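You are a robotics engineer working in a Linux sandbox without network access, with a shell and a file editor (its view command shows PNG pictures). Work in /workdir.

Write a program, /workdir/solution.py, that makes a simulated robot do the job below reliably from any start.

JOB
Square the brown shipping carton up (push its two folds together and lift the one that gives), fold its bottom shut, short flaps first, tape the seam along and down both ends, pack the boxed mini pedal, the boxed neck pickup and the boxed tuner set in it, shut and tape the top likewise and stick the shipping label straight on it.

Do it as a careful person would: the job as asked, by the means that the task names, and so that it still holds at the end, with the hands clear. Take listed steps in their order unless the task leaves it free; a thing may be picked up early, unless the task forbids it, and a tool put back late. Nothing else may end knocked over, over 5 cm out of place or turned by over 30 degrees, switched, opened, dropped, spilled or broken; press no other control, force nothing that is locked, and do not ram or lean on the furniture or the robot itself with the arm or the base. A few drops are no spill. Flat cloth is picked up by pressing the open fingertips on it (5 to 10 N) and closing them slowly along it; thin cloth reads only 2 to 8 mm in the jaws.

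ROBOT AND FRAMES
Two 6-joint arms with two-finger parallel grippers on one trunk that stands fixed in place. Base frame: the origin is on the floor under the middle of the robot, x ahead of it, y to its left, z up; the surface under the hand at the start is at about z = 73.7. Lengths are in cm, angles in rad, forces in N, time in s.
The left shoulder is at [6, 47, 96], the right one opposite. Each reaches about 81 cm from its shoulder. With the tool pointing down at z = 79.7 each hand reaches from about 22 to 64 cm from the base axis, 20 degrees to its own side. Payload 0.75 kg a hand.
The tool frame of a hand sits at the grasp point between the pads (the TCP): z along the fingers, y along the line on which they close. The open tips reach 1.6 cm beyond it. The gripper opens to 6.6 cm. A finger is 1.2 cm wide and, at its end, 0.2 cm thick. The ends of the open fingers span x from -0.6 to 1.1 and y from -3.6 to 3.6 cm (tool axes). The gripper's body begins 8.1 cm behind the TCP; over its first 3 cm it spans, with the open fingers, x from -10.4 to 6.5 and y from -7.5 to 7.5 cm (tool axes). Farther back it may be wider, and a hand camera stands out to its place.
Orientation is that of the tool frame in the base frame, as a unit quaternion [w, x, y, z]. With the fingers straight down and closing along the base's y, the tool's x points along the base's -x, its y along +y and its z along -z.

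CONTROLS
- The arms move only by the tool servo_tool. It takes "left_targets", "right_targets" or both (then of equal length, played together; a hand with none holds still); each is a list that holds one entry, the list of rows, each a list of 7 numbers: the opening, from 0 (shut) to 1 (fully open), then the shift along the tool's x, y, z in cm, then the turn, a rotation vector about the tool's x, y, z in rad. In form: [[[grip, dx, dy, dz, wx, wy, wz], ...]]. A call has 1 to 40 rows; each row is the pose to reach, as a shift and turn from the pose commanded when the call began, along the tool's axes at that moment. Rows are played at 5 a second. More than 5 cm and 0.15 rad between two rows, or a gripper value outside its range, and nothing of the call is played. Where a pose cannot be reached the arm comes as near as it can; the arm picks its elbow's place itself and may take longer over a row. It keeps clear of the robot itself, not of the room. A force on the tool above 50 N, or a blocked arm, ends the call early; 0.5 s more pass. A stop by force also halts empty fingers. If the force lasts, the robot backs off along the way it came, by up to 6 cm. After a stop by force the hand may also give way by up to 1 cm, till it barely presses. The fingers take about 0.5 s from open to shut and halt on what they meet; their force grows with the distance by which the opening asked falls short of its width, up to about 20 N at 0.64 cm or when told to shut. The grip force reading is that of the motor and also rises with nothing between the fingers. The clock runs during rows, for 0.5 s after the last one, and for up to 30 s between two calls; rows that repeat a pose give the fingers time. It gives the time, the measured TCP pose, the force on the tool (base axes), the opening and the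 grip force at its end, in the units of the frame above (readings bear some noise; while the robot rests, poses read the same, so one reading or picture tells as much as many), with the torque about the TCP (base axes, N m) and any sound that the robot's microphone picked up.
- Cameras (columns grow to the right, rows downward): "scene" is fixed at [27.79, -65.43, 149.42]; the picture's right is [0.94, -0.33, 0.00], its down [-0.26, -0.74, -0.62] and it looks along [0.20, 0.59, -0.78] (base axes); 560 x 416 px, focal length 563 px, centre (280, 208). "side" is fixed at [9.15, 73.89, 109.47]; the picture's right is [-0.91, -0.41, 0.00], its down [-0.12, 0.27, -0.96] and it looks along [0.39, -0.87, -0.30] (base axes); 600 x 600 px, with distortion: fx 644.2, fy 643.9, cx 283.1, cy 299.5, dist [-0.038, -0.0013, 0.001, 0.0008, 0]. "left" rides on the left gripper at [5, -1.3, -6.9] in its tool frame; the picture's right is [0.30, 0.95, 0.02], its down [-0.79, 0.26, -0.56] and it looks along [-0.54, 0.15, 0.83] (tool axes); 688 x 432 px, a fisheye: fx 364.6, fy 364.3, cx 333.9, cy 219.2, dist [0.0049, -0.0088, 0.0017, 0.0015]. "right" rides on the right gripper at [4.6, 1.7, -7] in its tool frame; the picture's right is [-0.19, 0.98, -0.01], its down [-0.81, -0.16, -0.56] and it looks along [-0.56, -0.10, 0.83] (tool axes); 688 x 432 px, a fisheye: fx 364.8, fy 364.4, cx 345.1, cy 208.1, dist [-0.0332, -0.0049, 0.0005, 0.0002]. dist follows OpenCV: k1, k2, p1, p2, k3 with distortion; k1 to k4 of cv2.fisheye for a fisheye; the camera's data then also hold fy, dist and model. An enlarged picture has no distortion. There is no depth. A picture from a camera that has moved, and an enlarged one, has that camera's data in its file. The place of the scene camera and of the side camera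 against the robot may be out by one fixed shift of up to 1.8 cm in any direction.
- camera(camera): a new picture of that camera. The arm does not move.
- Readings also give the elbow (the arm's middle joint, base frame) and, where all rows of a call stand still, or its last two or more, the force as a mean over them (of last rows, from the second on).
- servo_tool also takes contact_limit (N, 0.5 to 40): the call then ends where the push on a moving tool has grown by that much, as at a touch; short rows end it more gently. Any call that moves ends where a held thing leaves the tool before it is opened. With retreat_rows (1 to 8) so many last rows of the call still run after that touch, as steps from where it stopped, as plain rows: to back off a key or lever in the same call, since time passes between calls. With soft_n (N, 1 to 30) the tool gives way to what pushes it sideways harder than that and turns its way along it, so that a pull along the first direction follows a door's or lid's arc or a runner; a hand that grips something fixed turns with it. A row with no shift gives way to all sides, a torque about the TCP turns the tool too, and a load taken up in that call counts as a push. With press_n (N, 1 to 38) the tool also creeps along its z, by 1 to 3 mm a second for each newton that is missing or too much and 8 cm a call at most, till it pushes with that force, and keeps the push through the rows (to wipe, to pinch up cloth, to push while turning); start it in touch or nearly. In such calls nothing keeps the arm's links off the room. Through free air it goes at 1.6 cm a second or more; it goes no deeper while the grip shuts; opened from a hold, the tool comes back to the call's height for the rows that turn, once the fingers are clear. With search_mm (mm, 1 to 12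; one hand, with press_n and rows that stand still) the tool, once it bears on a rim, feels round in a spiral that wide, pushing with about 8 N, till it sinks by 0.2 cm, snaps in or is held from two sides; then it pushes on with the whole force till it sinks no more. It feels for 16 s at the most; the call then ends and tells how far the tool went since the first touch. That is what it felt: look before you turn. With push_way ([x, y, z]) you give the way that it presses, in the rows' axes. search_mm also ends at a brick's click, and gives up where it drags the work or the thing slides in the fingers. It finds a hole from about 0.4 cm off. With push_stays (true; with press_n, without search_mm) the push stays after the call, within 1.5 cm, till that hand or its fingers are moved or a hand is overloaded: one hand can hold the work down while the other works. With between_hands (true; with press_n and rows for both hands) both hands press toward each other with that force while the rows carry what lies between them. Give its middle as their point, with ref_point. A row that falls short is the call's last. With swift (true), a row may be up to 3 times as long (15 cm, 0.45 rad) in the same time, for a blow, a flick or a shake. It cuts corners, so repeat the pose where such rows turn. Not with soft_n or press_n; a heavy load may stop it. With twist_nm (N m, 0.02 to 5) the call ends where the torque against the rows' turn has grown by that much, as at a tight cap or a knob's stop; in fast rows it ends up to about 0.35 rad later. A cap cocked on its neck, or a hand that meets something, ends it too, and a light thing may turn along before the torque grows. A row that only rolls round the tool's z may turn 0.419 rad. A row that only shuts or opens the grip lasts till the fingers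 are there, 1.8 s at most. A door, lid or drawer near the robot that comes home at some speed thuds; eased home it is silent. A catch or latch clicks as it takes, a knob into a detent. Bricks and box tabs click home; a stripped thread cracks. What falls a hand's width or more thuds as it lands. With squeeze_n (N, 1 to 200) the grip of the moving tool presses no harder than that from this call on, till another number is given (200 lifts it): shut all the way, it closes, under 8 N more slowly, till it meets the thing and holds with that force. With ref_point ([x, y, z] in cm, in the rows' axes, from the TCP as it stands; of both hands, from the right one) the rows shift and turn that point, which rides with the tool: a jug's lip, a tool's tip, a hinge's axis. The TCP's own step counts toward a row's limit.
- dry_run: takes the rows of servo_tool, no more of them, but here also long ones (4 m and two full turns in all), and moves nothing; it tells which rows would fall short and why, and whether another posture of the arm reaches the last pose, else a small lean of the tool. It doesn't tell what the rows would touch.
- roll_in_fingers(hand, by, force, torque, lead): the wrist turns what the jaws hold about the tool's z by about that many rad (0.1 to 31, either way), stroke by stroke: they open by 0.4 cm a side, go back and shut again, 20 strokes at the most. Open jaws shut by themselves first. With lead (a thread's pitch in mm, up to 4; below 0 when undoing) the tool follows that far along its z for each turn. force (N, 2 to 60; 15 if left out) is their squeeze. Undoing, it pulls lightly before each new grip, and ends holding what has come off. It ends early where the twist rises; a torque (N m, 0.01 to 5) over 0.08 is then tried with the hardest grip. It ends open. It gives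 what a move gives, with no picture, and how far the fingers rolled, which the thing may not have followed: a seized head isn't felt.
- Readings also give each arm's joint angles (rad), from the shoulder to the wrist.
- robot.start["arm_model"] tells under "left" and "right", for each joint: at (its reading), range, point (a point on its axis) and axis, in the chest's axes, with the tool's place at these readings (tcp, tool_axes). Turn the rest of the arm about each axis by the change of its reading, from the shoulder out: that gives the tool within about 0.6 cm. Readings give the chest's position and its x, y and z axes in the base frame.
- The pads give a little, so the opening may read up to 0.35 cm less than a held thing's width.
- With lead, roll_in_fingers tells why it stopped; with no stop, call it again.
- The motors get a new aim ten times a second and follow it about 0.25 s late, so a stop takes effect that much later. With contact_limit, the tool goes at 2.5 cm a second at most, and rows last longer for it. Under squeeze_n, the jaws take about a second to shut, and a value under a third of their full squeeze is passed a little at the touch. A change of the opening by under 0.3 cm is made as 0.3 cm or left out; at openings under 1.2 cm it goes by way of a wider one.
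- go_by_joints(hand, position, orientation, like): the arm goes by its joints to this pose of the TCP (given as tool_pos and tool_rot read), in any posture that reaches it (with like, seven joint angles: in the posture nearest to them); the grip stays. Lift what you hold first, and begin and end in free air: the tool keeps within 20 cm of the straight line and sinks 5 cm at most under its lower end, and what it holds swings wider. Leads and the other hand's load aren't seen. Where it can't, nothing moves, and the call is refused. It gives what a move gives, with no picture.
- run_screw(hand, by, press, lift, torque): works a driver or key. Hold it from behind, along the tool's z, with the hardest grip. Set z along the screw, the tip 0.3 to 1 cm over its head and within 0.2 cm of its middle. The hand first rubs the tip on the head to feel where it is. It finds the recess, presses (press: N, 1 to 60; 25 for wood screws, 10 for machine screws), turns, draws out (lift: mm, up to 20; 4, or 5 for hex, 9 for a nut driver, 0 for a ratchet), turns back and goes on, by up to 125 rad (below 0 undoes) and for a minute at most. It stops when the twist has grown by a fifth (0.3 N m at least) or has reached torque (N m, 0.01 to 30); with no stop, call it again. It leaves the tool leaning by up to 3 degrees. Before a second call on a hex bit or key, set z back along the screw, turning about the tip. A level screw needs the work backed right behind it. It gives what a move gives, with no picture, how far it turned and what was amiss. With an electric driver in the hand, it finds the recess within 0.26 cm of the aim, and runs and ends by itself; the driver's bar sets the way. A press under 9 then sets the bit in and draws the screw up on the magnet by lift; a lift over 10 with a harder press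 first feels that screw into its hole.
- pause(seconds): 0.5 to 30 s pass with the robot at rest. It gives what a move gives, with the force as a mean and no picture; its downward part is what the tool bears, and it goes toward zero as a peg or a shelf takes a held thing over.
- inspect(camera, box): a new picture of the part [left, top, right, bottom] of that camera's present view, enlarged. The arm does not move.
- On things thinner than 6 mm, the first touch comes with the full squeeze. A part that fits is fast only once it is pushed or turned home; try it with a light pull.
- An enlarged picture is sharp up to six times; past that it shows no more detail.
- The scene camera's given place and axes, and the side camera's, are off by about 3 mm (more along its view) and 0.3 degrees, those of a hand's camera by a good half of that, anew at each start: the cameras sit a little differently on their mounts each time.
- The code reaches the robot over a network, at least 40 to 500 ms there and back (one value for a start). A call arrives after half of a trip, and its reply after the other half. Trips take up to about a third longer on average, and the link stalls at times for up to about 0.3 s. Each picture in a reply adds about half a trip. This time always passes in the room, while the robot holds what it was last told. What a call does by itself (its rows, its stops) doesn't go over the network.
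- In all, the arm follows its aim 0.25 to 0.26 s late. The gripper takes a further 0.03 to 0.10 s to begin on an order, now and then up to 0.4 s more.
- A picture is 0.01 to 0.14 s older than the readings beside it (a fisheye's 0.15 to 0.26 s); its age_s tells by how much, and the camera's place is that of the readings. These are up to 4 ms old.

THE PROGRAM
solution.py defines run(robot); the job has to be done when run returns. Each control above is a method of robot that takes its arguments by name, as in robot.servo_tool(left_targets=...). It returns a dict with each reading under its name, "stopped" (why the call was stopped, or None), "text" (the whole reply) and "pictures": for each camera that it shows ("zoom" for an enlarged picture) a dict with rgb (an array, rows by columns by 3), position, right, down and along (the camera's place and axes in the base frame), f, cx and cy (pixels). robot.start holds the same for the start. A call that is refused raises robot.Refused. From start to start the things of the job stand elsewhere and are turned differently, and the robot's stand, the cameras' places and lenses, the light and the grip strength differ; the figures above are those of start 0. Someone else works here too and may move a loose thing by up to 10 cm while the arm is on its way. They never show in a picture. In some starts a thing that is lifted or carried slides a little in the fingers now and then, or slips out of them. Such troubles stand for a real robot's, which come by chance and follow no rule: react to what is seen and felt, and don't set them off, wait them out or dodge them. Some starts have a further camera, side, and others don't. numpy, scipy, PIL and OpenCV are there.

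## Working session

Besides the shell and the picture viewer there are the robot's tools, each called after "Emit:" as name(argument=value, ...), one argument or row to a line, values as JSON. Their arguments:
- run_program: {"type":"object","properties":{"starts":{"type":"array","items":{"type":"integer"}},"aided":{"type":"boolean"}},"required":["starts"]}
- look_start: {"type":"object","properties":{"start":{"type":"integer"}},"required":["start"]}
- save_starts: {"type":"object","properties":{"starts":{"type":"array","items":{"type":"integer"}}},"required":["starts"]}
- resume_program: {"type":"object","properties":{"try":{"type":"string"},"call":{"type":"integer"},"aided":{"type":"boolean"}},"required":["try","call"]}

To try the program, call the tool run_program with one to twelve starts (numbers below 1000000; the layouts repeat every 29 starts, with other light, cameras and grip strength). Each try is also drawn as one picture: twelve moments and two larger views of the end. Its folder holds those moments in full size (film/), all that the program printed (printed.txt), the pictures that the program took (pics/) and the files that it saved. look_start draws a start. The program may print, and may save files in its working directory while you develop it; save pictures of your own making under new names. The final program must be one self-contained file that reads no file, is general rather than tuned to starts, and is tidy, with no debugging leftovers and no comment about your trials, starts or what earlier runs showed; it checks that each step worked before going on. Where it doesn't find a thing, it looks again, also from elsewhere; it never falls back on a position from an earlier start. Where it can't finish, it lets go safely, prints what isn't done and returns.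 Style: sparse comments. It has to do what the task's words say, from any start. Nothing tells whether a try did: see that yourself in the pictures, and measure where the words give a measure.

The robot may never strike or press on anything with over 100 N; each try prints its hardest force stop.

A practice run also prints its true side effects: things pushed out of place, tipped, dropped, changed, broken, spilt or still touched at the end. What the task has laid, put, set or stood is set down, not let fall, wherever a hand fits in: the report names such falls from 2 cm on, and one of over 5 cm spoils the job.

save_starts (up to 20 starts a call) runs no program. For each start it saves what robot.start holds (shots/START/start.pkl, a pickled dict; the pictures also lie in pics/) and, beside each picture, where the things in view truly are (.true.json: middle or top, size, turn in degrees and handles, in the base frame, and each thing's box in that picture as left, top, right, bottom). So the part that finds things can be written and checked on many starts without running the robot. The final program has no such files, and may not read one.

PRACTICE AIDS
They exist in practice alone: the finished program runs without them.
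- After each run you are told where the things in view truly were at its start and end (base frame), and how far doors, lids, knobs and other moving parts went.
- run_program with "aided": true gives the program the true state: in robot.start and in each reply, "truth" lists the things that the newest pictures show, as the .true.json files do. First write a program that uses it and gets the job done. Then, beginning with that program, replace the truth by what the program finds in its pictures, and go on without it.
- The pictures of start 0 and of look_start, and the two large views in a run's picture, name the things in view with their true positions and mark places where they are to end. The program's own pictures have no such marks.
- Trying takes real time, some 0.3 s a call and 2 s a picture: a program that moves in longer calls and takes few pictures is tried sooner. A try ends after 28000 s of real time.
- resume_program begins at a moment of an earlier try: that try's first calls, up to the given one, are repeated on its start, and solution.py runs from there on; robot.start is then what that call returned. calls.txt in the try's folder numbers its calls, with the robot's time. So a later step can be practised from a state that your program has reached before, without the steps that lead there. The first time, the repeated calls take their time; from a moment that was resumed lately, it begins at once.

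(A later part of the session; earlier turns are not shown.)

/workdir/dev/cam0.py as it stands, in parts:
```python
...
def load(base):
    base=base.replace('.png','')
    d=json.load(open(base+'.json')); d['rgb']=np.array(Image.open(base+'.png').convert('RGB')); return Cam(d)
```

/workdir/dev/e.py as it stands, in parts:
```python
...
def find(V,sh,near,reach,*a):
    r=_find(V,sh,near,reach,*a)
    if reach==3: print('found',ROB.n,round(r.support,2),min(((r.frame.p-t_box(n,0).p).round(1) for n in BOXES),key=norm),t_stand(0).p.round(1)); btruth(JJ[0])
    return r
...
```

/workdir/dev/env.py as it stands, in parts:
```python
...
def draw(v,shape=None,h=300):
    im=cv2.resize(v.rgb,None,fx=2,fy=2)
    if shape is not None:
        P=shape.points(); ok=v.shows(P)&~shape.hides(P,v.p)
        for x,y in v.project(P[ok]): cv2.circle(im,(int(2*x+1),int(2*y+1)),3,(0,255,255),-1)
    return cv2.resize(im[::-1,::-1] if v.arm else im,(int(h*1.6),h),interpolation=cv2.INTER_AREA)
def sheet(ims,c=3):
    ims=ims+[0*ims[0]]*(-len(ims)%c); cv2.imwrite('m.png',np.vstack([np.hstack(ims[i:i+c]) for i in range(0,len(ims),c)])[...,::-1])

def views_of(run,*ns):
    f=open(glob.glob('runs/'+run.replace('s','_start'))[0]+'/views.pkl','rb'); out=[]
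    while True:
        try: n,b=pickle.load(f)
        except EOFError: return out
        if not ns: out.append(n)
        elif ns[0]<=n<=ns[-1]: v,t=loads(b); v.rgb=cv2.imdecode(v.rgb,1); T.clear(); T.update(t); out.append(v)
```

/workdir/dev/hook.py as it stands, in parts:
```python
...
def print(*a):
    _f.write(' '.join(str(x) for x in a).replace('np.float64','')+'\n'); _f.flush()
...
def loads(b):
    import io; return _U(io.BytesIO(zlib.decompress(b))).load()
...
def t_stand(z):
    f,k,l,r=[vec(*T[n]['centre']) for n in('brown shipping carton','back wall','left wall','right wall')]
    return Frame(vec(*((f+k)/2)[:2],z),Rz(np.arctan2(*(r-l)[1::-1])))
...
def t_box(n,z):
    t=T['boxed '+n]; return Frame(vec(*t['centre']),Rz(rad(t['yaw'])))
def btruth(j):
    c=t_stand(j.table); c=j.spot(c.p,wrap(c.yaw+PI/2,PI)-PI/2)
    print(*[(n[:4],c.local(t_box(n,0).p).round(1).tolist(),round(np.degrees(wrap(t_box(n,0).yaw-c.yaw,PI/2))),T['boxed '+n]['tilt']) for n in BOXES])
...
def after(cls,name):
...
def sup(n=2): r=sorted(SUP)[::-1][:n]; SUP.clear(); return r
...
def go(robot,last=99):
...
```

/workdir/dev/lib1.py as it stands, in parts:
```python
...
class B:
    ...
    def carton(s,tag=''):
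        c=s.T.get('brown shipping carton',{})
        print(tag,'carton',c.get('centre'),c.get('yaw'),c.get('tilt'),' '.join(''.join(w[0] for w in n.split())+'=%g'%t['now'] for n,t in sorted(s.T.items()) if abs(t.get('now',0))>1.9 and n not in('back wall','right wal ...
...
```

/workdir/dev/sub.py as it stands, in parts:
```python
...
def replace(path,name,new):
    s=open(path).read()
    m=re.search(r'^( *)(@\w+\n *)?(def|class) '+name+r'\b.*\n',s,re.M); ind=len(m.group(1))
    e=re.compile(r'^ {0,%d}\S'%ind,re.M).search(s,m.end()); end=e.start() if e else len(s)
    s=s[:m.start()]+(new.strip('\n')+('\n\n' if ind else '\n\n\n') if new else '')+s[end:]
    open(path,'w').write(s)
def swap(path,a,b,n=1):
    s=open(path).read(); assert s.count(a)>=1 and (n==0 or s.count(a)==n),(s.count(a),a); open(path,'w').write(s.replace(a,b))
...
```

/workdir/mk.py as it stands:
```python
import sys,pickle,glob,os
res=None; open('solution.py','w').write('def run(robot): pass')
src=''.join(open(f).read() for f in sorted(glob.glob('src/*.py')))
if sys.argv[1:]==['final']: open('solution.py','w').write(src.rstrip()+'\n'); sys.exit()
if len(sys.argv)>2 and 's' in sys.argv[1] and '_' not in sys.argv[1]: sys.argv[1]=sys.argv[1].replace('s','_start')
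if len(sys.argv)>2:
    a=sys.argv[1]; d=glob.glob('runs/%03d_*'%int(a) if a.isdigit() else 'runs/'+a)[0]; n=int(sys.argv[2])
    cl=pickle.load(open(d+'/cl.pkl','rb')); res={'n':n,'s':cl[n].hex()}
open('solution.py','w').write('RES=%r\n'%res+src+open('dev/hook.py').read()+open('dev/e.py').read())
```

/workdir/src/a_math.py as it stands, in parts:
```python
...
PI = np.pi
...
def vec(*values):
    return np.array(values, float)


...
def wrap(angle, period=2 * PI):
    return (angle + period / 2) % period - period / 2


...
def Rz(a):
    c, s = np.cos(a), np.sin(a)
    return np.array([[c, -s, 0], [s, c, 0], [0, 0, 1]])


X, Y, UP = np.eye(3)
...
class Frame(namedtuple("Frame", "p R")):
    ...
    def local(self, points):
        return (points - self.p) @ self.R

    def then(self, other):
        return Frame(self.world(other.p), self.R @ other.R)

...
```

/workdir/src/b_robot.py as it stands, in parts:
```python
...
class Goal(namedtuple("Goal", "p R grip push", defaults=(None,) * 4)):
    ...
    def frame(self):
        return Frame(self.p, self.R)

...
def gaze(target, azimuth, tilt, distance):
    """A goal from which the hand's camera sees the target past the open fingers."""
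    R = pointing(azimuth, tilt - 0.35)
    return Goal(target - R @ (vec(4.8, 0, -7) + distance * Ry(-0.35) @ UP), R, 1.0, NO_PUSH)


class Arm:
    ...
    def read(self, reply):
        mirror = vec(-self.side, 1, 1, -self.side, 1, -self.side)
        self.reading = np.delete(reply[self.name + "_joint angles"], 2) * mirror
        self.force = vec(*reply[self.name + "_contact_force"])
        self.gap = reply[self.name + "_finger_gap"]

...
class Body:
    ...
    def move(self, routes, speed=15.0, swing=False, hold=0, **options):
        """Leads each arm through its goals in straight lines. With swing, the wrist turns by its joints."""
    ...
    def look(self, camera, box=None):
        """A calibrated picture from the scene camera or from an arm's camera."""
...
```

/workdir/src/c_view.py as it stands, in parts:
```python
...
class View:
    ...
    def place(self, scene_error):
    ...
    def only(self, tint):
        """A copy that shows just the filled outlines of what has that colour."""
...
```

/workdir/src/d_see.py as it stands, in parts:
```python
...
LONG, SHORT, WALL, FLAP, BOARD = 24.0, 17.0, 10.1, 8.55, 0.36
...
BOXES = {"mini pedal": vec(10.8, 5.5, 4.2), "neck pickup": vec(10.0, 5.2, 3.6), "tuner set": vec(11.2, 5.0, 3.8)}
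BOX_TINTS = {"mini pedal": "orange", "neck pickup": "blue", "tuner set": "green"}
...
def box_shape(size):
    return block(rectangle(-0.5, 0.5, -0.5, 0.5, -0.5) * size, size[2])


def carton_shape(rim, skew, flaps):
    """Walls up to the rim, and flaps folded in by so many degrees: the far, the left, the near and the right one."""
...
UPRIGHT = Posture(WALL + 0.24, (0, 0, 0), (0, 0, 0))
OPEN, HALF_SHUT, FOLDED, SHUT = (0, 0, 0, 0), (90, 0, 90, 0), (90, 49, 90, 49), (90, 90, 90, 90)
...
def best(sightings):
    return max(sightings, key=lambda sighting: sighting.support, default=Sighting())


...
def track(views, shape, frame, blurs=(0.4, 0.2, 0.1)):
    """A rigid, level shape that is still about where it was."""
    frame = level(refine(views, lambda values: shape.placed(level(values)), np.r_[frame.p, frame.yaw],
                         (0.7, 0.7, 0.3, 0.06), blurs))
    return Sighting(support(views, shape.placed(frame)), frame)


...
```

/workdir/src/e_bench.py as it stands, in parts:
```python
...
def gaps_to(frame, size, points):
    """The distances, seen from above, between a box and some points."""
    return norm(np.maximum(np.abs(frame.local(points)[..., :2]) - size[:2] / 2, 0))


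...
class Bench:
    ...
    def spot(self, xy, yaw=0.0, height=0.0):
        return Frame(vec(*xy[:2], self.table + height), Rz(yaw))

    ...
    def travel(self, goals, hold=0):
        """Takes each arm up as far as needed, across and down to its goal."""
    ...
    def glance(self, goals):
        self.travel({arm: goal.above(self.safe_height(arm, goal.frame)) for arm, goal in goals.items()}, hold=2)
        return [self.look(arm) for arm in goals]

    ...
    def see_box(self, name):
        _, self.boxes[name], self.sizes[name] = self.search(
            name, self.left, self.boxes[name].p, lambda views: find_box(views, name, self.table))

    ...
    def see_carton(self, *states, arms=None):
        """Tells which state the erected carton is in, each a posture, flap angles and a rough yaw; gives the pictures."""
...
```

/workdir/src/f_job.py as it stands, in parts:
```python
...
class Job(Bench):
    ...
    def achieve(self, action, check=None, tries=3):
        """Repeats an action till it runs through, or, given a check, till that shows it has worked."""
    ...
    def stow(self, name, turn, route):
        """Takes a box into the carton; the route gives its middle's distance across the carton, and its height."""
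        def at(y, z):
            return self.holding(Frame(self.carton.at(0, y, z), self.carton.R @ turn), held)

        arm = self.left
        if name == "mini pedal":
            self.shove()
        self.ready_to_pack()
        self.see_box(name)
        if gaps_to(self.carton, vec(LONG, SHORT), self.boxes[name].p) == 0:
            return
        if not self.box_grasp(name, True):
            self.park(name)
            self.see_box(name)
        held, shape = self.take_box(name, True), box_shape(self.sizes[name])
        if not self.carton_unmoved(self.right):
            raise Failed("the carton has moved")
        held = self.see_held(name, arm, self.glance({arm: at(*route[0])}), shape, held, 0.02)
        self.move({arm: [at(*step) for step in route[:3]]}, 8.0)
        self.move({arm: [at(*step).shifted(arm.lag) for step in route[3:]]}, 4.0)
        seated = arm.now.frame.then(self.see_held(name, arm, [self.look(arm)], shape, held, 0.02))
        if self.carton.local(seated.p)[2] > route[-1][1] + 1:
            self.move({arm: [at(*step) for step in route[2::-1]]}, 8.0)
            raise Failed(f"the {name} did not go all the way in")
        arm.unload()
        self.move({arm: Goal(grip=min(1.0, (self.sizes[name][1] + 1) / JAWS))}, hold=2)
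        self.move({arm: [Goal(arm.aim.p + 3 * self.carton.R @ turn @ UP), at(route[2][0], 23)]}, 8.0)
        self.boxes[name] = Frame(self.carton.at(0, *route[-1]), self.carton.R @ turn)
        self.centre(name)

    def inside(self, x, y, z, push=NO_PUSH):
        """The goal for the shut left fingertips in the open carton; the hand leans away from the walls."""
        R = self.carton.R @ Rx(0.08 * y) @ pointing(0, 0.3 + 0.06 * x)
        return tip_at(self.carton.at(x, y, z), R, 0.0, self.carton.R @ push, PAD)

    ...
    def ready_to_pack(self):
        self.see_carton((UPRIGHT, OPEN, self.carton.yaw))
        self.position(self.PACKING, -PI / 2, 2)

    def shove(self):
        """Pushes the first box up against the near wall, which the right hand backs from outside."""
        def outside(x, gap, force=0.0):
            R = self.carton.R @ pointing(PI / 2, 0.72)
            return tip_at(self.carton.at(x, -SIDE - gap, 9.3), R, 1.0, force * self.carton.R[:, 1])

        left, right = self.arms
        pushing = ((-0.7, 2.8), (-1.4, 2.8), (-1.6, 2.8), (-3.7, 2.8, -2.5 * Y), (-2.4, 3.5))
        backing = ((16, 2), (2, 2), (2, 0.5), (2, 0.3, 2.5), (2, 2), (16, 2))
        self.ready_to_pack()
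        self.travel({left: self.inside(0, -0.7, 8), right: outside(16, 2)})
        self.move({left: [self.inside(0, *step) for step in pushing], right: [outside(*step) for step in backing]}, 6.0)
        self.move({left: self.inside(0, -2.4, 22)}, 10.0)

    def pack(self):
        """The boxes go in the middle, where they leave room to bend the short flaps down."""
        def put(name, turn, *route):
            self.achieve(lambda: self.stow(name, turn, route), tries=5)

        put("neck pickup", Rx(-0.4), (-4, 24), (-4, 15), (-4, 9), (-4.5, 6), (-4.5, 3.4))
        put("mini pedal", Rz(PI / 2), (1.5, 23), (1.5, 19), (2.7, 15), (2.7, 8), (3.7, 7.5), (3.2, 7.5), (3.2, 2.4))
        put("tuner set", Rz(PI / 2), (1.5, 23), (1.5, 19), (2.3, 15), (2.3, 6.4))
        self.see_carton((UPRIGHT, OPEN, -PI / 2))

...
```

```bash
cd /workdir && cat dev/hook.py dev/env.py dev/sub.py; cat runs/124*/out.txt | cut -c1-200 | head -60
```

```text
import pickle, zlib, time, builtins, traceback
np.set_printoptions(precision=2,suppress=True,linewidth=200)
_f=open('out.txt','w')
def print(*a):
    _f.write(' '.join(str(x) for x in a).replace('np.float64','')+'\n'); _f.flush()
T={}; MARKS={}
class Cnt:
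    def __init__(s,r,n): s._r=r; s.n=n; s.Refused=r.Refused; s.start=r.start; s.last=r.start; s.heard=''; s.see(r.start)
    def see(s,r):
        for t in r.get('truth',[]): T[t['name'].replace('brown shipping carton ','')]=t
    def __getattr__(s,k):
        f=getattr(s._r,k)
        def g(**kw):
            s.n+=1
            try: r=f(**kw)
            except s.Refused as e: print('  REFUSED',k,str(e)[:200]); raise
            s.see(r)
            if 'clock' in r and 'left_tool_pos' in r:
                s.last=r; s.heard+=' '.join(l for l in r['text'].split('\n') if l.startswith('heard'))
                extra=[l[:170] for l in r['text'].split('\n') if not l.startswith(('left_','right_','clock','chest','left joints','right joints','stops so far','hardest','stopped','heard: rip','heard: snap'))]
                if extra: print('  !',s.n,extra)
                if r['stopped']: print('  STOP',s.n,r['stopped'][15:85])
            return r
        return g
_between=Arm.between; _clip=[0]
def between(s,a,b,u,swing):
    if u==1:
        d=s.shortfall(b.p,b.R,s.bend)
        if d>.3 and (b.grip!=1.0 or d>5) and _clip[0]!=ROB.n: _clip[0]=ROB.n; print('  CLIP',ROB.n,s.name,round(d,1),s.solve(b.p,b.R,s.bend))
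        assert d<7 or b.grip==1.0
    return _between(s,a,b,u,swing)
Arm.between=between
class _P(pickle.Pickler):
    def persistent_id(s,o):
        if o is ROB: return 'ROB'
        if isinstance(o,type) and globals().get(o.__name__) is o and o.__module__==Arm.__module__: return o.__name__
class _U(pickle.Unpickler):
    def persistent_load(s,k): return globals().get(k)
def dumps(o):
    import io; f=io.BytesIO(); _P(f).dump(o); return zlib.compress(f.getvalue(),1)
def loads(b):
    import io; return _U(io.BytesIO(zlib.decompress(b))).load()
def mark(job,tag=''):
    MARKS[ROB.n]=dumps((job,T)); pickle.dump(MARKS,open('cl.pkl','wb')); print('== mark',tag,ROB.n,'t',ROB.last.get('clock'))
def begin(robot):
    global ROB
    ROB=Cnt(robot,RES['n'] if RES else 0)
    if RES:
        job,t=loads(bytes.fromhex(RES['s'])); T.update({**t,**T}); return job
def ctruth(tag=''):
    c=T.get('brown shipping carton',{})
    print(tag,'carton',c.get('centre'),c.get('yaw'),c.get('tilt'),' '.join(''.join(w[0] for w in n.split())+'=%g'%round(t['now']) for n,t in sorted(T.items()) if abs(t.get('now',0))>1.9 and n not in('back wall','right wall')))
def ef(b): return ' '.join(f"{a.name[0]} lag={a.lag.round(1)} F={a.force.round()}" for a in b.arms)
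def t_table(): return T['brown shipping carton']['foot_top_z'][0] if 'boxed mini pedal' not in T else T['boxed mini pedal']['foot_top_z'][0]
def t_flat(z):
    c=T['brown shipping carton']; return Frame(vec(*c['centre'][:2],z),Rz(rad(c['yaw']+90)))
def t_stand(z):
    f,k,l,r=[vec(*T[n]['centre']) for n in('brown shipping carton','back wall','left wall','right wall')]
    return Frame(vec(*((f+k)/2)[:2],z),Rz(np.arctan2(*(r-l)[1::-1])))
def t_gun(ref):
    g=T['red tape gun']; c=vec(*g['centre']); u=unit(vec(-9.35,-1.8,0)); w=unit(vec(*g['handles'][0])-c)
    R=rot(np.arange(0,6.283,.003)[:,None]*w)@rot(unit(np.cross(u,w)+1e-9)*np.arccos(np.clip(u@w,-1,1)))
    e=(np.degrees(np.arccos(np.clip(R[:,2,2],-1,1)))-g['tilt'])**2+wrap(np.degrees(np.arctan2(R[:,1,0],R[:,0,0]))-g['yaw'],360)**2*(1-R[:,2,0]**2)+.002*np.degrees(norm(rotvec(R.transpose(0,2,1)@ref)))**2
    return Frame(c,R[e.argmin()])
DATA=[]
def record(j,kind,views):
    views=[copy(v) for v in views]
    for v in views: v.maps={}
    pickle.dump(dumps(dict(kind=kind,views=views,arms=j.arms,prior={k:getattr(j,k,None) for k in('carton','boxes','gun','held_gun','label','posture','flaps')},T=T,table=j.table,n=ROB.n)),open('d_%03d_%s.pkl'%(ROB.n,kind),'wb'))
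def t_box(n,z):
    t=T['boxed '+n]; return Frame(vec(*t['centre']),Rz(rad(t['yaw'])))
def btruth(j):
    c=t_stand(j.table); c=j.spot(c.p,wrap(c.yaw+PI/2,PI)-PI/2)
    print(*[(n[:4],c.local(t_box(n,0).p).round(1).tolist(),round(np.degrees(wrap(t_box(n,0).yaw-c.yaw,PI/2))),T['boxed '+n]['tilt']) for n in BOXES])
ZS=[]
def zoom(j,cam,p,r):
    v=j.look(cam); c=v.project(p); s=r/norm(p-v.p)*v.focal[0]; h,w=v.rgb.shape[:2]
    z=j.look(cam,[int(max(0,c[0]-s*1.4)),int(max(0,c[1]-s)),int(min(w,c[0]+s*1.4)),int(min(h,c[1]+s))]).rgb
    ZS.append(cv2.resize(z if cam=='scene' else z[::-1,::-1],(392,280),interpolation=cv2.INTER_AREA)); L=ZS+[0*ZS[0]]*(-len(ZS)%4)
    cv2.imwrite('z.png',np.vstack([np.hstack(L[i:i+4]) for i in range(0,len(L),4)])[...,::-1])
def trace(j):
    f=Body.play
    def play(s,*a,**k):
        r=f(s,*a,**k); c=T['brown shipping carton']
        if TR[0]: print(ROB.n,c['centre'],c['yaw'],c['tilt'],' '.join(''.join(w[0] for w in n.split())+'=%g'%round(t['now']) for n,t in sorted(T.items()) if abs(t.get('now',0))>4 and n not in('back wall','right wall')),*[a.lag.round(1) for a in s.arms])
        return r
    Body.play=play
TR=[1]

def t_label(): t=T['shipping label']; return Frame(vec(*t['centre']),Rz(rad(t['yaw']+90)))
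LAST=[]; SUP=[]
def after(cls,name):
    def deco(g):
        f=getattr(cls,name)
        def w(s,*a,**k):
            r=f(s,*a,**k)
            try: g(s,r,*a)
            except KeyError: pass
            return r
        w.__name__=name; setattr(cls,name,w)
    return deco
def spy(name):
    f=globals()[name]
    def w(*a,**k):
        r=f(*a,**k); SUP.append(round(float(getattr(r,'support',r)),2)); return r
    globals()[name]=w
for _k in('track','find','find_carton','find_held','calibrate'): spy(_k)
def sup(n=2): r=sorted(SUP)[::-1][:n]; SUP.clear(); return r
def err(f,t,per=PI): return '%s %.1f'%((f.p-t.p).round(1),np.degrees(wrap(f.yaw-t.yaw,per)))
@after(Body,'look')
def _(s,r,*a):
    LAST.append(r); del LAST[:-18]; v=copy(r); v.maps={}; v.rgb=cv2.imencode('.jpg',r.rgb,[1,97])[1]; r.n=v.n=ROB.n
    pickle.dump((ROB.n,dumps((v,T))),open('views.pkl','ab'))
@after(Bench,'take_stock')
def _(j,r,V):
    record(j,'survey',V); print('stock',r,SUP[0],SUP[-1]); sup()
    if r: print('  edge',j.edge.p.round(),round(j.edge.yaw,2)); print('  table',round(j.table-t_table(),2),err(j.carton,t_flat(j.table)),*[err(j.boxes[n],t_box(n,0)) for n in BOXES])
@after(Bench,'see_box')
def _(j,r,n): print(' see',ROB.n,n,sup(),j.boxes[n].p.round(),round(j.boxes[n].yaw,1),T and err(j.boxes[n],t_box(n,0)))
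@after(Bench,'see_gun')
def _(j,r): print(' see gun',ROB.n,sup(),T and err(j.gun,t_gun(np.eye(3))))
@after(Bench,'see_label')
def _(j,r): print(' see label',ROB.n,sup(),T and err(j.label,t_label()))
@after(Bench,'see_flat')
def _(j,r): print(' see flat',ROB.n,sup(),r.p.round(),T and err(r,t_flat(j.table)))
@after(Bench,'confirm')
def _(j,r,w,a,h,s,f): print(' confirm',sup(),err(r,f))
@after(Bench,'see_held')
def _(j,r,w,a,V,s,h,p):
    print(' held',sup(),(r.p-h.p).round(1),rotvec(r.R@h.R.T))
    if 'label' in w: record(j,'heldlabel',V)
    if 'gun' in w: record(j,'heldgun',V); print('   roller err',T and t_gun(a.now.R@r.R).local(a.now.frame.then(r).world(ROLLER))-ROLLER,'piv %.2f pad %.1f'%(np.arctan2(r.R[2,0],-r.R[2,2]),r.local(PAD)[2]))
@after(Bench,'see_carton')
def _(j,V,*a):
    k={LYING:'lying',INVERTED:'inv',ON_END:'end',UPRIGHT:'up'}[j.posture]; e=' bottom flap' if k=='inv' else ' top flap'
    if len(a)==1 and a[0][1] is SHUT: record(j,'shut',V)
    print(' see',k,ROB.n,sup(),j.carton.p[:2].round(1),round(j.carton.yaw,2),np.round(j.flaps),round(np.degrees(j.skew),1),T and ([round(T[q+e]['now']) for q in('left','back','right','front')],err(j.carton,(t_flat if k=='lying' else t_stand)(j.table))))
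@after(Job,'taped')
def _(j,r): print(' taped',r,sup(),TP); TP.clear(); record(j,'ends',LAST[-2:])
@after(Job,'pack')
def _(j,r): btruth(j)
_wd=Job.withdraw
def withdraw(j): record(j,'fail',LAST[-4:]); print('   at',ROB.n,sup(3),ef(j.body),[a.gap for a in j.arms]); FAILS.append(1); assert len(FAILS)<=MAXFAIL; _wd(j)
Job.withdraw=withdraw; FAILS=[]; MAXFAIL=5
TP=[]; PEEK=[0]
def tape_report(j,top,s):
    h=ROB.heard; ROB.heard=''; n=j.right.now; t=''
    if PEEK[0] and T and s[2] not in(.85,.65) and (s[0]>0 or s[0]<-10): j.look(j.right); t='/%.1f'%top.local(t_gun(n.R@j.held_gun.R).world(ROLLER))[1]
    TP.append('%.1f'%top.local(n.frame.world(j.right.contact))[1]+t+'r'*('rip' in h)+'S'*('snap' in h))
@after(Job,'cut_tape')
def _(j,r): print(' tape',*TP); TP.clear()
_leg=tape_leg
def tape_leg(v,e): r=_leg(v,e); TP.append(round(r,1)); return r
def go(robot,last=99):
  try:
    j=begin(robot) or Job(ROB); k0=getattr(j,'k',0)
    for k,(name,f) in list(enumerate(j.steps()))[k0:last+1]: f(); j.k=k+1; mark(j,name)
    if last>9:
        print(' labelled',sup()); j.rest()
        if T: c=t_stand(j.table); c=j.spot(c.p,wrap(c.yaw,PI)); l=t_label(); print('label',c.local(l.p),round(np.degrees(l.yaw-c.yaw),1))
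  except Exception: print(traceback.format_exc()[-420:]); record(j,'fail',LAST[-4:])

@after(Job,'crease')
def _(j,r,*a): print(' crease',r,[round(norm(a.push),1) for a in j.arms])
def tape_detail(j,top,s):
    h=ROB.heard; ROB.heard=''; a=j.right; n=a.now; j.look(a); g=t_gun(n.R@j.held_gun.R); c=t_stand(t_table()+j.rim+BOARD); c=Frame(c.p,Rz(top.yaw+wrap(c.yaw-top.yaw,PI)))
    R=c.R.T@g.R@(Rz(-PI/2)@Ry(PI/2)).T; ax=R[:,1]; sl=j.held_gun.relative(n.frame.relative(g)); e=' bottom flap' if j.posture==INVERTED else ' top flap'
    print(ROB.n,('%.1f %.1f %.2f'%s[:3]),*np.round(s[3] if len(s)>3 else ()).astype(int),'|',*top.local(n.frame.world(a.contact)).round(1),'|',*c.local(g.world(ROLLER)).round(1),'lean %.2f ax %d %d'%(np.arctan2(R[2,0],R[0,0]),*np.degrees(ax[[0,2]]).round()),'piv',*np.degrees(rotvec(sl.R)).round().astype(int),'c',*top.local(c.p)[:2].round(1),'r'*h.count('rip')+'S'*('snap' in h))
def taper(j):
    arm,top,r=j.right,j.spot(j.carton.p,j.carton.yaw,j.rim+BOARD),ROLLER_RADIUS
    def roll(*steps,speed=4.0):
        j.move({arm:[j.rolling(top,*s) for s in steps]},speed); tape_detail(j,top,steps[-1])
    def press(x,y,az,tilt,grip,f=11):
        R=top.R@pointing(az,tilt); j.travel({j.left:tip_at(top.at(x,y,7),R,grip)})
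        j.move({j.left:[tip_at(top.at(x,y,1.0),R,grip,-4*UP),tip_at(top.at(x,y,.8*np.sin(tilt)),R,grip,-f*UP)]},5.0)
    return arm,top,r,roll,press

@after(Job,'roll')
def _(j,r,*s): tape_report(j,j.top,s[-1])
@after(Bench,'track_shut_carton')
def _(j,r,V): print(' track',sup(1),T and j.carton.local(t_stand(j.table).p)[:2].round(1))

_play=Body.play; WATCH=[]
def play(s,*a,**k):
    r=_play(s,*a,**k)
    if WATCH and T: WATCH[-1]()
    return r
Body.play=play
def watch(name):
    def deco(g):
        f=getattr(Job,name)
        def w(j,*a,**k):
            WATCH.append(lambda:print(' w',name,ROB.n,*g(j,*a)))
            try: return f(j,*a,**k)
            finally: WATCH.pop()
        w.__name__=name; setattr(Job,name,w)
    return deco
@after(Bench,'carton_unmoved')
def _(j,r,a): print(' see unmoved',r,round(j.lookouts[a][1],2),round(j.carton_support(LAST[-1]),2))

@after(Job,'centre')
def _(j,r,n): print(' see centre',n,sup(4),T and j.carton.local(t_box(n,0).p).round(1))
import glob,sys,os,json
RES=None; ROB=object()
for _n in sorted(glob.glob('src/*.py')): exec(compile(open(_n).read(),_n,'exec'))
exec(open('dev/hook.py').read().replace("_f=open('out.txt','w')\ndef print","def _print").replace('Arm.between=between',''))
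def data(pat):
    for f in sorted(f for p in pat.split() for f in glob.glob('runs/'+p+'.pkl')):
        d=loads(pickle.load(open(f,'rb'))); T.clear(); T.update(d['T'])
        for v in d['views']:
            if not hasattr(v,'gap'): v.gap=6.6
            v.maps={}
        if not hasattr(d['views'][0].arm,'white'):
            k=f.split('/')[1]; k=k if glob.glob('runs/'+k+'/*survey.pkl') else sorted(glob.glob('runs/*_'+k[4:]+'/*survey.pkl'))[-1].split('/')[1]
            if k not in WH: sv=loads(pickle.load(open(glob.glob('runs/'+k+'/*survey.pkl')[0],'rb')))['views']; WH[k]={c:white_point([v for v in sv if v.arm and v.arm.name==c]) for c in('left','right')}
            for v in d['views']:
                if v.arm: v.arm.white=WH[k][v.arm.name]
        yield f[5:-4].replace('_start','s').replace('/d_',' '),d
SURVEYS='040_start0/*survey 056*/*survey 075*/*survey'
WH={}
def draw(v,shape=None,h=300):
    im=cv2.resize(v.rgb,None,fx=2,fy=2)
    if shape is not None:
        P=shape.points(); ok=v.shows(P)&~shape.hides(P,v.p)
        for x,y in v.project(P[ok]): cv2.circle(im,(int(2*x+1),int(2*y+1)),3,(0,255,255),-1)
    return cv2.resize(im[::-1,::-1] if v.arm else im,(int(h*1.6),h),interpolation=cv2.INTER_AREA)
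def sheet(ims,c=3):
    ims=ims+[0*ims[0]]*(-len(ims)%c); cv2.imwrite('m.png',np.vstack([np.hstack(ims[i:i+c]) for i in range(0,len(ims),c)])[...,::-1])

def views_of(run,*ns):
    f=open(glob.glob('runs/'+run.replace('s','_start'))[0]+'/views.pkl','rb'); out=[]
    while True:
        try: n,b=pickle.load(f)
        except EOFError: return out
        if not ns: out.append(n)
        elif ns[0]<=n<=ns[-1]: v,t=loads(b); v.rgb=cv2.imdecode(v.rgb,1); T.clear(); T.update(t); out.append(v)
import re,sys
def replace(path,name,new):
    s=open(path).read()
    m=re.search(r'^( *)(@\w+\n *)?(def|class) '+name+r'\b.*\n',s,re.M); ind=len(m.group(1))
    e=re.compile(r'^ {0,%d}\S'%ind,re.M).search(s,m.end()); end=e.start() if e else len(s)
    s=s[:m.start()]+(new.strip('\n')+('\n\n' if ind else '\n\n\n') if new else '')+s[end:]
    open(path,'w').write(s)
def swap(path,a,b,n=1):
    s=open(path).read(); assert s.count(a)>=1 and (n==0 or s.count(a)==n),(s.count(a),a); open(path,'w').write(s.replace(a,b))
J='src/f_job.py'; B='src/b_robot.py'; C='src/c_view.py'; D='src/d_see.py'; H='dev/hook.py'; A='src/a_math.py'
N='src/e_bench.py'
 see up 288 [0.22] [39.9 -6. ] -0.02 [-0.  2.  0.  1.] -2.8 ([1, 1, 0, 0], '[ 0.2 -0.1  0. ] -1.1')
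 see up 300 [0.23] [38.  -2.8] -1.56 [ 1.  0.  0. -1.] -1.7 ([1, 1, 0, -1], '[ 0.2 -0.1  0. ] -0.4')
 see 302 neck pickup [0.52, 0.32] [41. 28. 76.] -0.3 [ 0.5 -0.1 -0.3] 0.4
 confirm [0.44] [ 0.5 -0.1 -0. ] -0.4
 held [0.67] [-0.9  0.   0.1] [ 0. -0. -0.]
 see unmoved True 0.32 0.31
 held [0.7] [-0.  -0.1  0. ] [0. 0. 0.]
 held [0.56] [0.  0.1 0. ] [ 0. -0.  0.]
found 325 0.42 [ 0.2 -0.3 -0.7] [37.6 -2.4  0. ]
('mini', [-27.2, -8.1, 2.4], -27, 0) ('neck', [-1.5, -4.8, 2.7], -5, 3) ('tune', [-32.1, 16.2, 2.2], -14, 0)
found 330 0.4 [ 0.2 -0.4 -0.8] [38.  -3.4  0. ]
('mini', [-28.3, -8.1, 2.4], -27, 0) ('neck', [-1.4, -4.8, 2.7], -4, 3) ('tune', [-33.0, 16.2, 2.2], -14, 0)
 see centre neck pickup [0.42, 0.4] [-0.6 -4.9  2.7]
 see up 336 [0.2] [38.1 -3.6] -1.55 [ 1.  1. -1. -0.] -1.4 ([1, 1, -1, -1], '[ 0.2 -0.1  0. ] -0.7')
 see up 346 [0.2] [38.1 -3.4] -1.54 [ 1.  1. -1. -1.] -1.9 ([1, 1, -1, -1], '[ 0.2 -0.1  0. ] -0.5')
 see 348 mini pedal [0.49, 0.19] [29. 24. 76.] 1.1 [ 0.4 -0.1 -0.5] 0.5
 confirm [0.48] [-0.2 -0.1  0.2] -1.0
 held [0.69] [ 0.1 -0.1 -0.2] [-0.    0.01 -0.  ]
 see unmoved True 0.29 0.31
  CLIP 358 left 0.4 [-1.13  0.94  0.31  0.4   1.7  -1.06]
 held [0.69] [-0.   0.1  0.1] [ 0.   -0.01 -0.  ]
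 held [0.63] [ 0.1 -0.  -0.1] [-0.   -0.01 -0.  ]
found 371 0.45 [ 0.1 -0.3 -0.4] [38.3 -3.9  0. ]
('mini', [0.6, 3.1, 2.7], 1, 0) ('neck', [-1.2, -5.9, 2.7], 0, 3) ('tune', [-33.6, 15.4, 2.2], -13, 0)
found 377 0.49 [ 0.2 -0.1 -0.2] [38.3 -3.9  0. ]
('mini', [-0.5, 2.8, 2.7], 2, 0) ('neck', [-1.2, -5.9, 2.7], 0, 3) ('tune', [-33.6, 15.4, 2.2], -13, 0)
 see centre mini pedal [0.49, 0.45] [-0.   3.   2.7]
 see up 383 [0.2] [38.5 -4. ] -1.55 [ 1.  1. -1.  0.] -1.6 ([1, 1, -1, -1], '[ 0.2 -0.1  0. ] -0.4')
 see 385 tuner set [0.36, 0.2] [53. 30. 76.] -1.8 [ 0.4 -0.1 -0.2] -0.2
 confirm [0.52] [-0.1 -0.2  0. ] 0.3
 held [0.57] [ 0.1  0.  -0.3] [-0.    0.01  0.  ]
 see unmoved True 0.31 0.32
  CLIP 395 left 1.0 [-1.13  0.94  0.31  0.4   1.68 -1.06]
 held [0.67] [ 0. -0.  0.] [ 0. -0.  0.]
 held [0.61] [0. 0. 0.] [-0. -0.  0.]
  CLIP 401 left 0.4 [-1.11  0.99  0.31  0.4   1.64 -1.06]
found 408 0.5 [ 0.2 -0.2 -0.4] [38.3 -3.9  0. ]
('mini', [-0.5, 2.8, 2.7], 2, 0) ('neck', [-1.2, -5.9, 2.7], 0, 3) ('tune', [-0.9, 2.2, 6.7], 1, 0)
found 413 0.27 [ 0.2  1.6 -0.7] [38.3 -3.9  0. ]
('mini', [-0.5, 2.8, 2.7], 2, 0) ('neck', [-1.2, -5.9, 2.7], 0, 3) ('tune', [-0.3, 2.4, 6.7], 1, 0)
found 418 0.22 [ 0.1  1.3 -0.3] [38.3 -3.9  0. ]
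('mini', [-0.4, 2.8, 2.7], 2, 0) ('neck', [-1.2, -5.9, 2.7], 0, 3) ('tune', [1.2, 2.6, 6.7], 2, 0)
 see centre tuner set [0.5, 0.27, 0.22] [1.  2.3 6.7]
 see up 424 [0.21] [38.5 -4. ] -1.55 [ 1. -0. -0. -0.] -1.6 ([1, 0, -1, -1], '[ 0.2 -0.1  0. ] -0.2')
('mini', [-0.4, 2.8, 2.7], 2, 0) ('neck', [-1.2, -5.9, 2.7], 0, 3) ('tune', [1.2, 2.6, 6.7], 2, 0)
== mark packing the three boxes 424 t 953.2
```

```bash
cd /workdir && cat > /tmp/t.py <<'E'
exec(open('dev/env.py').read())
ims=[]
for n,name in((325,'neck pickup'),(330,'neck pickup'),(371,'mini pedal'),(408,'tuner set'),(413,'tuner set'),(418,'tuner set')):
    v=views_of('124s11',n,n)[0]; ims.append(draw(v,None,320))
sheet(ims)
E
ls runs | tail -3; python3 /tmp/t.py
```

```text
122_start9
123_start11
124_start11
```

View /workdir/m.png

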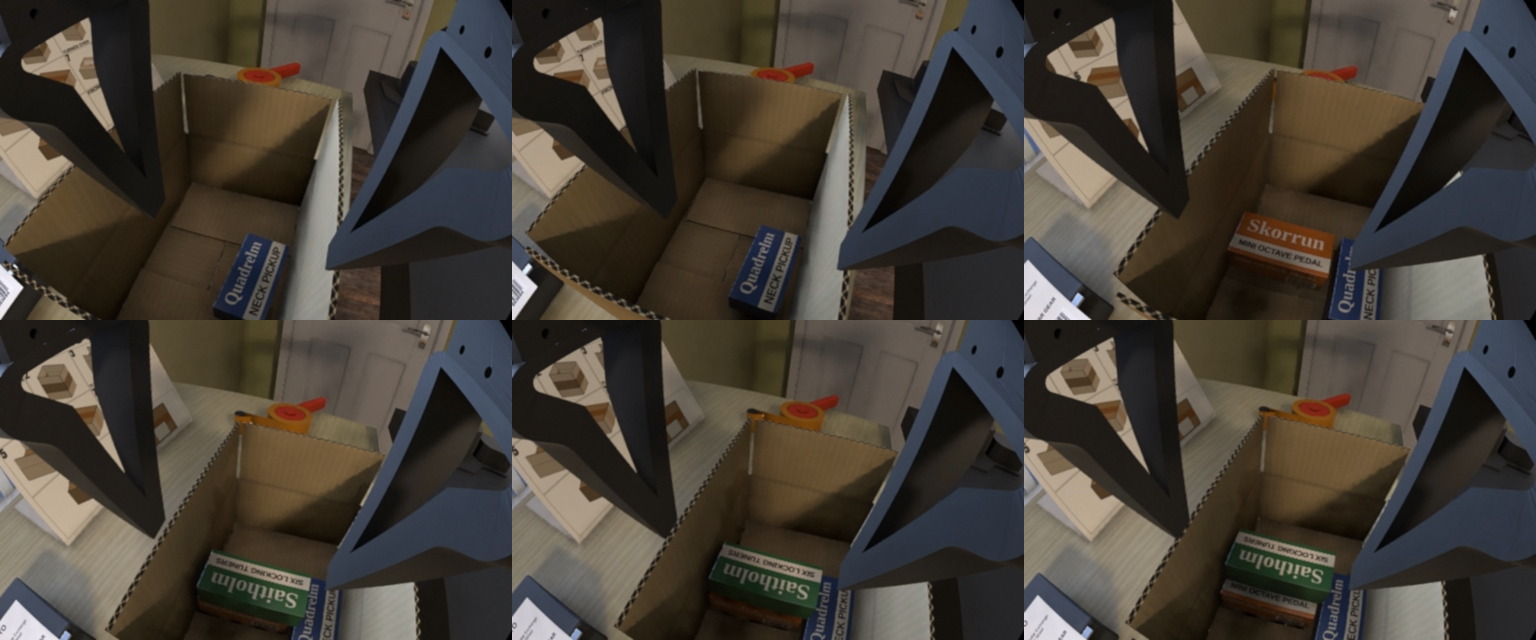

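```bash
cd /workdir && cat src/c_view.py | sed -n 1,110p; cat > /tmp/t.py <<'E'
exec(open('dev/env.py').read())
j,t=loads(pickle.load(open('runs/124_start11/cl.pkl','rb'))[424])
for n,name,y,z in((325,'neck pickup',-4.5,3.4),(330,'neck pickup',-4.5,3.4),(371,'mini pedal',3.2,2.4),(377,'mini pedal',3.2,2.4),(408,'tuner set',2.3,6.4),(413,'tuner set',2.3,6.4),(418,'tuner set',2.3,6.4)):
    V=views_of('124s11',n,n); c=t_stand(j.table); c=j.spot(c.p,wrap(c.yaw+PI/2,PI)-PI/2); tr=c.local(t_box(name,0).p)
    out=[]
    for d in (0,1.0,-1.0):
        c0=Frame(c.at(d,0,0),c.R); s=track(V,carton_shape(j.rim,j.skew,OPEN),c0,(0.8,0.4,0.2,0.1))
        near=Frame(c0.at(0,y,z),c0.R@(np.eye(3) if 'neck' in name else Rz(PI/2)))
        b=find(V,box_shape(j.sizes[name]),near,3,0.3,0.6,[v.only(BOX_TINTS[name]) for v in V])
        out.append((round(s.support,2),round(b.support,2),(s.frame.local(b.frame.p)-tr).round(1)))
    print(n,name,tr.round(1),*out)
E
python3 /tmp/t.py
```

```text
# ---------------------------------------------------------------- pictures and calibration

class View:
    """One picture with the place and the lens of its camera."""

    TINTS = {"orange": (23, 12, 0.55), "red": (0, 16, 0.5), "blue": (218, 25, 0.2), "green": (120, 34, 0.14)}

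    def __init__(self, picture, arm):
        self.rgb, self.arm, self.maps = picture["rgb"], arm, {}
        u, _, vt = np.linalg.svd(np.array([picture["right"], picture["down"], picture["along"]], float).T)
        self.told = np.array(picture["position"], float), u @ vt
        self.focal = vec(picture["f"], picture.get("fy", picture["f"]))
        self.centre = vec(picture["cx"], picture["cy"]) - 0.5
        self.fisheye = np.array(picture["dist"], float) if picture.get("model") == "fisheye" else None
        if arm:
            self.reading, self.gap = arm.reading.copy(), arm.gap

    def place(self, scene_error):
        p, R = self.told
        error = scene_error
        if self.arm:
            told_p, told_R = self.arm.links(self.reading)[2:]
            true_p, true_R = self.arm.pose(self.reading + self.arm.offset)
            p, R, error = true_p + true_R @ told_R.T @ (p - told_p), true_R @ told_R.T @ R, self.arm.mount
        self.p, self.R = p + R @ error[:3], R @ rot(error[3:])

    def stretch(self, angle):
        k, a2 = self.fisheye, angle * angle
        return 1 + a2 * (k[0] + a2 * (k[1] + a2 * (k[2] + a2 * k[3])))

    def project(self, points):
        d = (points - self.p) @ self.R
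        if self.fisheye is None:
            scale = 1 / np.maximum(d[..., 2], 1e-3)
        else:
            r = np.hypot(d[..., 0], d[..., 1]) + 1e-9
            angle = np.minimum(np.arctan2(r, d[..., 2]), 1.5)
            scale = angle * self.stretch(angle) / r
        return d[..., :2] * scale[..., None] * self.focal + self.centre

    def rays(self, pixels):
        xy = (pixels - self.centre) / self.focal
        r = norm(xy) + 1e-9
        angle = np.arctan(r)
        if self.fisheye is not None:
            for _ in range(10):
                angle = r / self.stretch(angle)
        return np.concatenate([xy * (np.sin(angle) / r)[..., None], np.cos(angle)[..., None]], -1) @ self.R.T

    def shows(self, points):
        """Which points lie in the picture and are not behind the camera's own fingers."""
        pixels, (height, width) = self.project(points), self.rgb.shape[:2]
        inside = (pixels > 3).all(-1) & (pixels < [width - 4, height - 4]).all(-1)
        if not self.arm:
            return inside
        tool = Frame(*self.arm.pose(self.reading + self.arm.offset))
        eye, way, face = tool.local(self.p), (points - self.p) @ tool.R, vec(1, 0, -0.37)
        share = (-1.2 - eye @ face) / np.minimum(way @ face, -1e-6)
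        y, z = eye[1] + share * way[..., 1], eye[2] + share * way[..., 2]
        return inside & (norm(pixels - self.centre) < 340) & ((share > 1) | (z > 1.9) | (abs(y) < self.gap / 2 - 0.7))

    def sample(self, points, image=None):
        """The picture's values at a grid of points in the room, and which of them it shows."""
        pixels = self.project(points).astype(np.float32)
        return cv2.remap(self.rgb if image is None else image, pixels, None, cv2.INTER_LINEAR), self.shows(points)

    def balanced(self):
        return cv2.GaussianBlur(np.float32(self.rgb / self.arm.white), (0, 0), 0.7)

    def only(self, tint):
        """A copy that shows just the filled outlines of what has that colour."""
        hue, saturation, value = cv2.split(cv2.cvtColor(self.balanced(), cv2.COLOR_RGB2HSV))
        middle, spread, least = self.TINTS[tint]
        mask = (abs(wrap(hue - middle, 360)) < spread) & (saturation > least) & (value > 0.09)
        mask = cv2.morphologyEx(np.uint8(mask), cv2.MORPH_OPEN, np.ones((3, 3)))
        view = copy(self)
        view.rgb, view.maps = np.full_like(self.rgb, 100), {}
        for blob in cv2.findContours(cv2.morphologyEx(mask, cv2.MORPH_CLOSE, np.ones((9, 9))),
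                                     cv2.RETR_EXTERNAL, cv2.CHAIN_APPROX_SIMPLE)[0]:
            cv2.fillConvexPoly(view.rgb, cv2.convexHull(blob), (200, 200, 200))
        return view

    def edges(self, octave):
        """For twelve directions, how much more edge there is than round about, in an octave of the pyramid."""
        if not self.maps:
            image = cv2.GaussianBlur(np.log(self.rgb + np.float32(14)), (0, 0), 0.8)
            image = 2.5 * image - 1.5 * image.mean(2, keepdims=True)
            gx, gy = cv2.Sobel(image, -1, 1, 0) / 8, cv2.Sobel(image, -1, 0, 1) / 8
            cos, sin = (gx * gx - gy * gy).mean(2), 2 * (gx * gy).mean(2)
            size, across = np.hypot(cos, sin)**0.5, np.arctan2(sin, cos) / 2
            rows, columns = np.indices(size.shape, np.float32)
            beside = [cv2.remap(size, columns + s * np.cos(across), rows + s * np.sin(across), cv2.INTER_LINEAR)
                      for s in (1, -1)]
            crest = np.nonzero(size >= np.maximum(*beside))
            strength, ridges = 1 / (1 + (0.03 / (size[crest] + 1e-6))**2), []
            for direction in np.linspace(0, PI, 13):
                layer = np.zeros_like(size)
                layer[crest] = strength * np.exp(-(wrap(across[crest] + PI / 2 - direction, PI) / 0.28)**2)
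                for k in range(5):
                    ridge = cv2.GaussianBlur(layer, (0, 0), 1.1) - cv2.blur(layer, (13, 13))
                    ridges.append(np.int8(np.clip(360 * 2**k * ridge, -20, 100)))
                    layer = cv2.pyrDown(layer)
            self.maps = {k: np.dstack(ridges[k::5]) for k in range(5)}
        return self.maps[octave]


def white_point(views):
    pixels = np.concatenate([view.rgb[::3, ::3].reshape(-1, 3) for view in views])
    return pixels[pixels.min(1) >= np.percentile(pixels.min(1), 99.7)].mean(0)

325 neck pickup [-1.5 -4.8  2.7] (np.float64(0.22), np.float64(0.43), array([-0.3, -0.1, -0.5])) (np.float64(0.22), np.float64(0.43), array([-0.3, -0.1, -0.5])) (np.float64(0.22), np.float64(0.43), array([-0.2, -0.1, -0.6]))
330 neck pickup [-1.4 -4.8  2.7] (np.float64(0.21), np.float64(0.42), array([ 0.2, -0.1, -0.7])) (np.float64(0.22), np.float64(0.41), array([ 0.2, -0.1, -0.6])) (np.float64(0.21), np.float64(0.42), array([ 0.2, -0.1, -0.7]))
371 mini pedal [0.6 3.1 2.7] (np.float64(0.19), np.float64(0.28), array([-0.2,  0.2, -0.2])) (np.float64(0.19), np.float64(0.28), array([-0.2,  0.2, -0.3])) (np.float64(0.2), np.float64(0.28), array([ 0.4,  0.2, -0.4]))
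377 mini pedal [-0.5  2.8  2.7] (np.float64(0.2), np.float64(0.31), array([-0.8,  0.1,  0.2])) (np.float64(0.19), np.float64(0.31), array([-0.7,  0.1,  0.1])) (np.float64(0.18), np.float64(0.31), array([-0.6,  0.2,  0.2]))
408 tuner set [-0.9  2.2  6.7] (np.float64(0.23), np.float64(0.48), array([ 0.4,  0.1, -0.5])) (np.float64(0.22), np.float64(0.48), array([ 0. ,  0.1, -0.4])) (np.float64(0.23), np.float64(0.48), array([ 0.3,  0.1, -0.5]))
413 tuner set [-0.3  2.4  6.7] (np.float64(0.22), np.float64(0.47), array([ 0.4,  0.1, -0.5])) (np.float64(0.2), np.float64(0.46), array([ 0.1,  0.1, -0.4])) (np.float64(0.22), np.float64(0.47), array([ 0.4,  0.2, -0.5]))
418 tuner set [1.2 2.6 6.7] (np.float64(0.21), np.float64(0.52), array([ 0.5,  0.1, -0.7])) (np.float64(0.19), np.float64(0.52), array([-0.4,  0. , -0.3])) (np.float64(0.21), np.float64(0.52), array([ 0.5,  0.1, -0.7]))
```

```bash
cd /workdir && cat > /tmp/p.py <<'E'
exec(open('dev/sub.py').read())
swap(J,'''            self.shove()
        self.ready_to_pack()
        self.see_box(name)
        if gaps_to(self.carton, vec(LONG, SHORT), self.boxes[name].p) == 0:
            return
''','''            self.shove()
''')
swap(J,'''        self.boxes[name] = Frame(self.carton.at(0, *route[-1]), self.carton.R @ turn)
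        self.centre(name)
''','')
replace(J,'centre','''
    def centre(self, name, place):
        """Looks where a box has come to lie, and rakes it back if it is in the way of a short flap."""
        arm, size = self.left, self.sizes[name]
        for tilt in (0.45, 0.5, 0.42, 0.45):
            near = self.carton.then(place)
            views = self.glance({arm: gaze(near.p, self.carton.yaw, tilt, 34)})
            sighting = best(find(views, box_shape(size), near, 3, 0.3, hints=hints)
                            for hints in ([], [views[0].only(BOX_TINTS[name])]))
            if sighting.support < 0.23:
                continue
            self.boxes[name] = sighting.frame
            x, y, z = self.carton.local(sighting.frame.at(0, 0, size[2] / 2))
            if abs(x) < 0.9:
                return
            brim = np.sign(x) * (np.abs(place.R[0]) @ size / 2 - 1.3)
            stroke = ((x, 2, 0), (x, 0.6, 0), (x, 0, 3), (0, 0, 3), (0, 2, 0))
            self.travel({arm: self.inside(0, y / 2, z + 8)})
            self.move({arm: [self.inside(brim + off, y, z + lift, -force * UP) for off, lift, force in stroke]}, 5.0)
            self.move({arm: [self.inside(0, y / 2, height) for height in (z + 8, 22)]}, 8.0)
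            self.see_carton((UPRIGHT, OPEN, self.carton.yaw))
''')
swap(J,'''        self.ready_to_pack()
        self.travel({left: self.inside(0, -0.7, 8)''','''        self.travel({left: self.inside(0, -0.7, 8)''')
swap(J,'''        self.move({left: self.inside(0, -2.4, 22)}, 10.0)
''','''        self.move({left: self.inside(0, -2.4, 22)}, 10.0)
        self.ready_to_pack()
''')
swap(J,'''    def pack(self):
        """The boxes go in the middle, where they leave room to bend the short flaps down."""
        def put(name, turn, *route):
            self.achieve(lambda: self.stow(name, turn, route), tries=5)

''','''    def put_in(self, name, turn, *route):
        def packed():
            return gaps_to(self.carton, vec(LONG, SHORT), self.boxes[name].p) == 0

        def put():
            self.ready_to_pack()
            self.see_box(name)
            if not packed():
                self.stow(name, turn, route)
            self.centre(name, Frame(vec(0, *route[-1]), turn))

        self.achieve(put, packed, tries=5)

    def pack(self):
        """The boxes go in the middle, where they leave room to bend the short flaps down."""
''')
swap(J,'        put("','        self.put_in("',3)
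swap(H,"def _(j,r,n): print(' see centre',n,sup(4),T and j.carton.local(t_box(n,0).p).round(1))","def _(j,r,n,p): print(' see centre',n,SUP[-2:],sup(0),j.carton.local(j.boxes[n].p).round(1),T and j.carton.local(t_box(n,0).p).round(1))")
E
python3 /tmp/p.py; cat > dev/e.py <<'E'
_c=Job.centre
def centre(j,n,p):
    s=j.sizes[n]; j.look('scene'); x,y,z=j.carton.local(t_box(n,0).p+s[2]/2*UP); d={'neck pickup':-2.6,'mini pedal':1.8,'tuner set':-2.2}[n]
    j.move({j.left:j.inside(0,y/2,22)}); j.move({j.left:[j.inside(0,y/2,z+8),j.inside(0,y,z+1),j.inside(0,y,z,-3*UP),j.inside(d,y,z,-3*UP),j.inside(d,y,z+2),j.inside(0,y/2,z+8)]},5.0)
    _c(j,n,p)
Job.centre=centre
_find=find
def find(V,sh,near,reach,*a,**k):
    r=_find(V,sh,near,reach,*a,**k)
    if reach==3:
        print('found',ROB.n,round(r.support,2),min(((r.frame.p-t_box(n,0).p).round(1) for n in BOXES),key=norm),t_stand(0).p.round(1))
        if k['hints']: btruth(JJ[0])
    return r
JJ=[]
@after(Job,'ready_to_pack')
def _(j,r): JJ.append(j)
def run(robot): go(robot,7)
E
python3 mk.py 122s11 282
```

```text
(no output)
```

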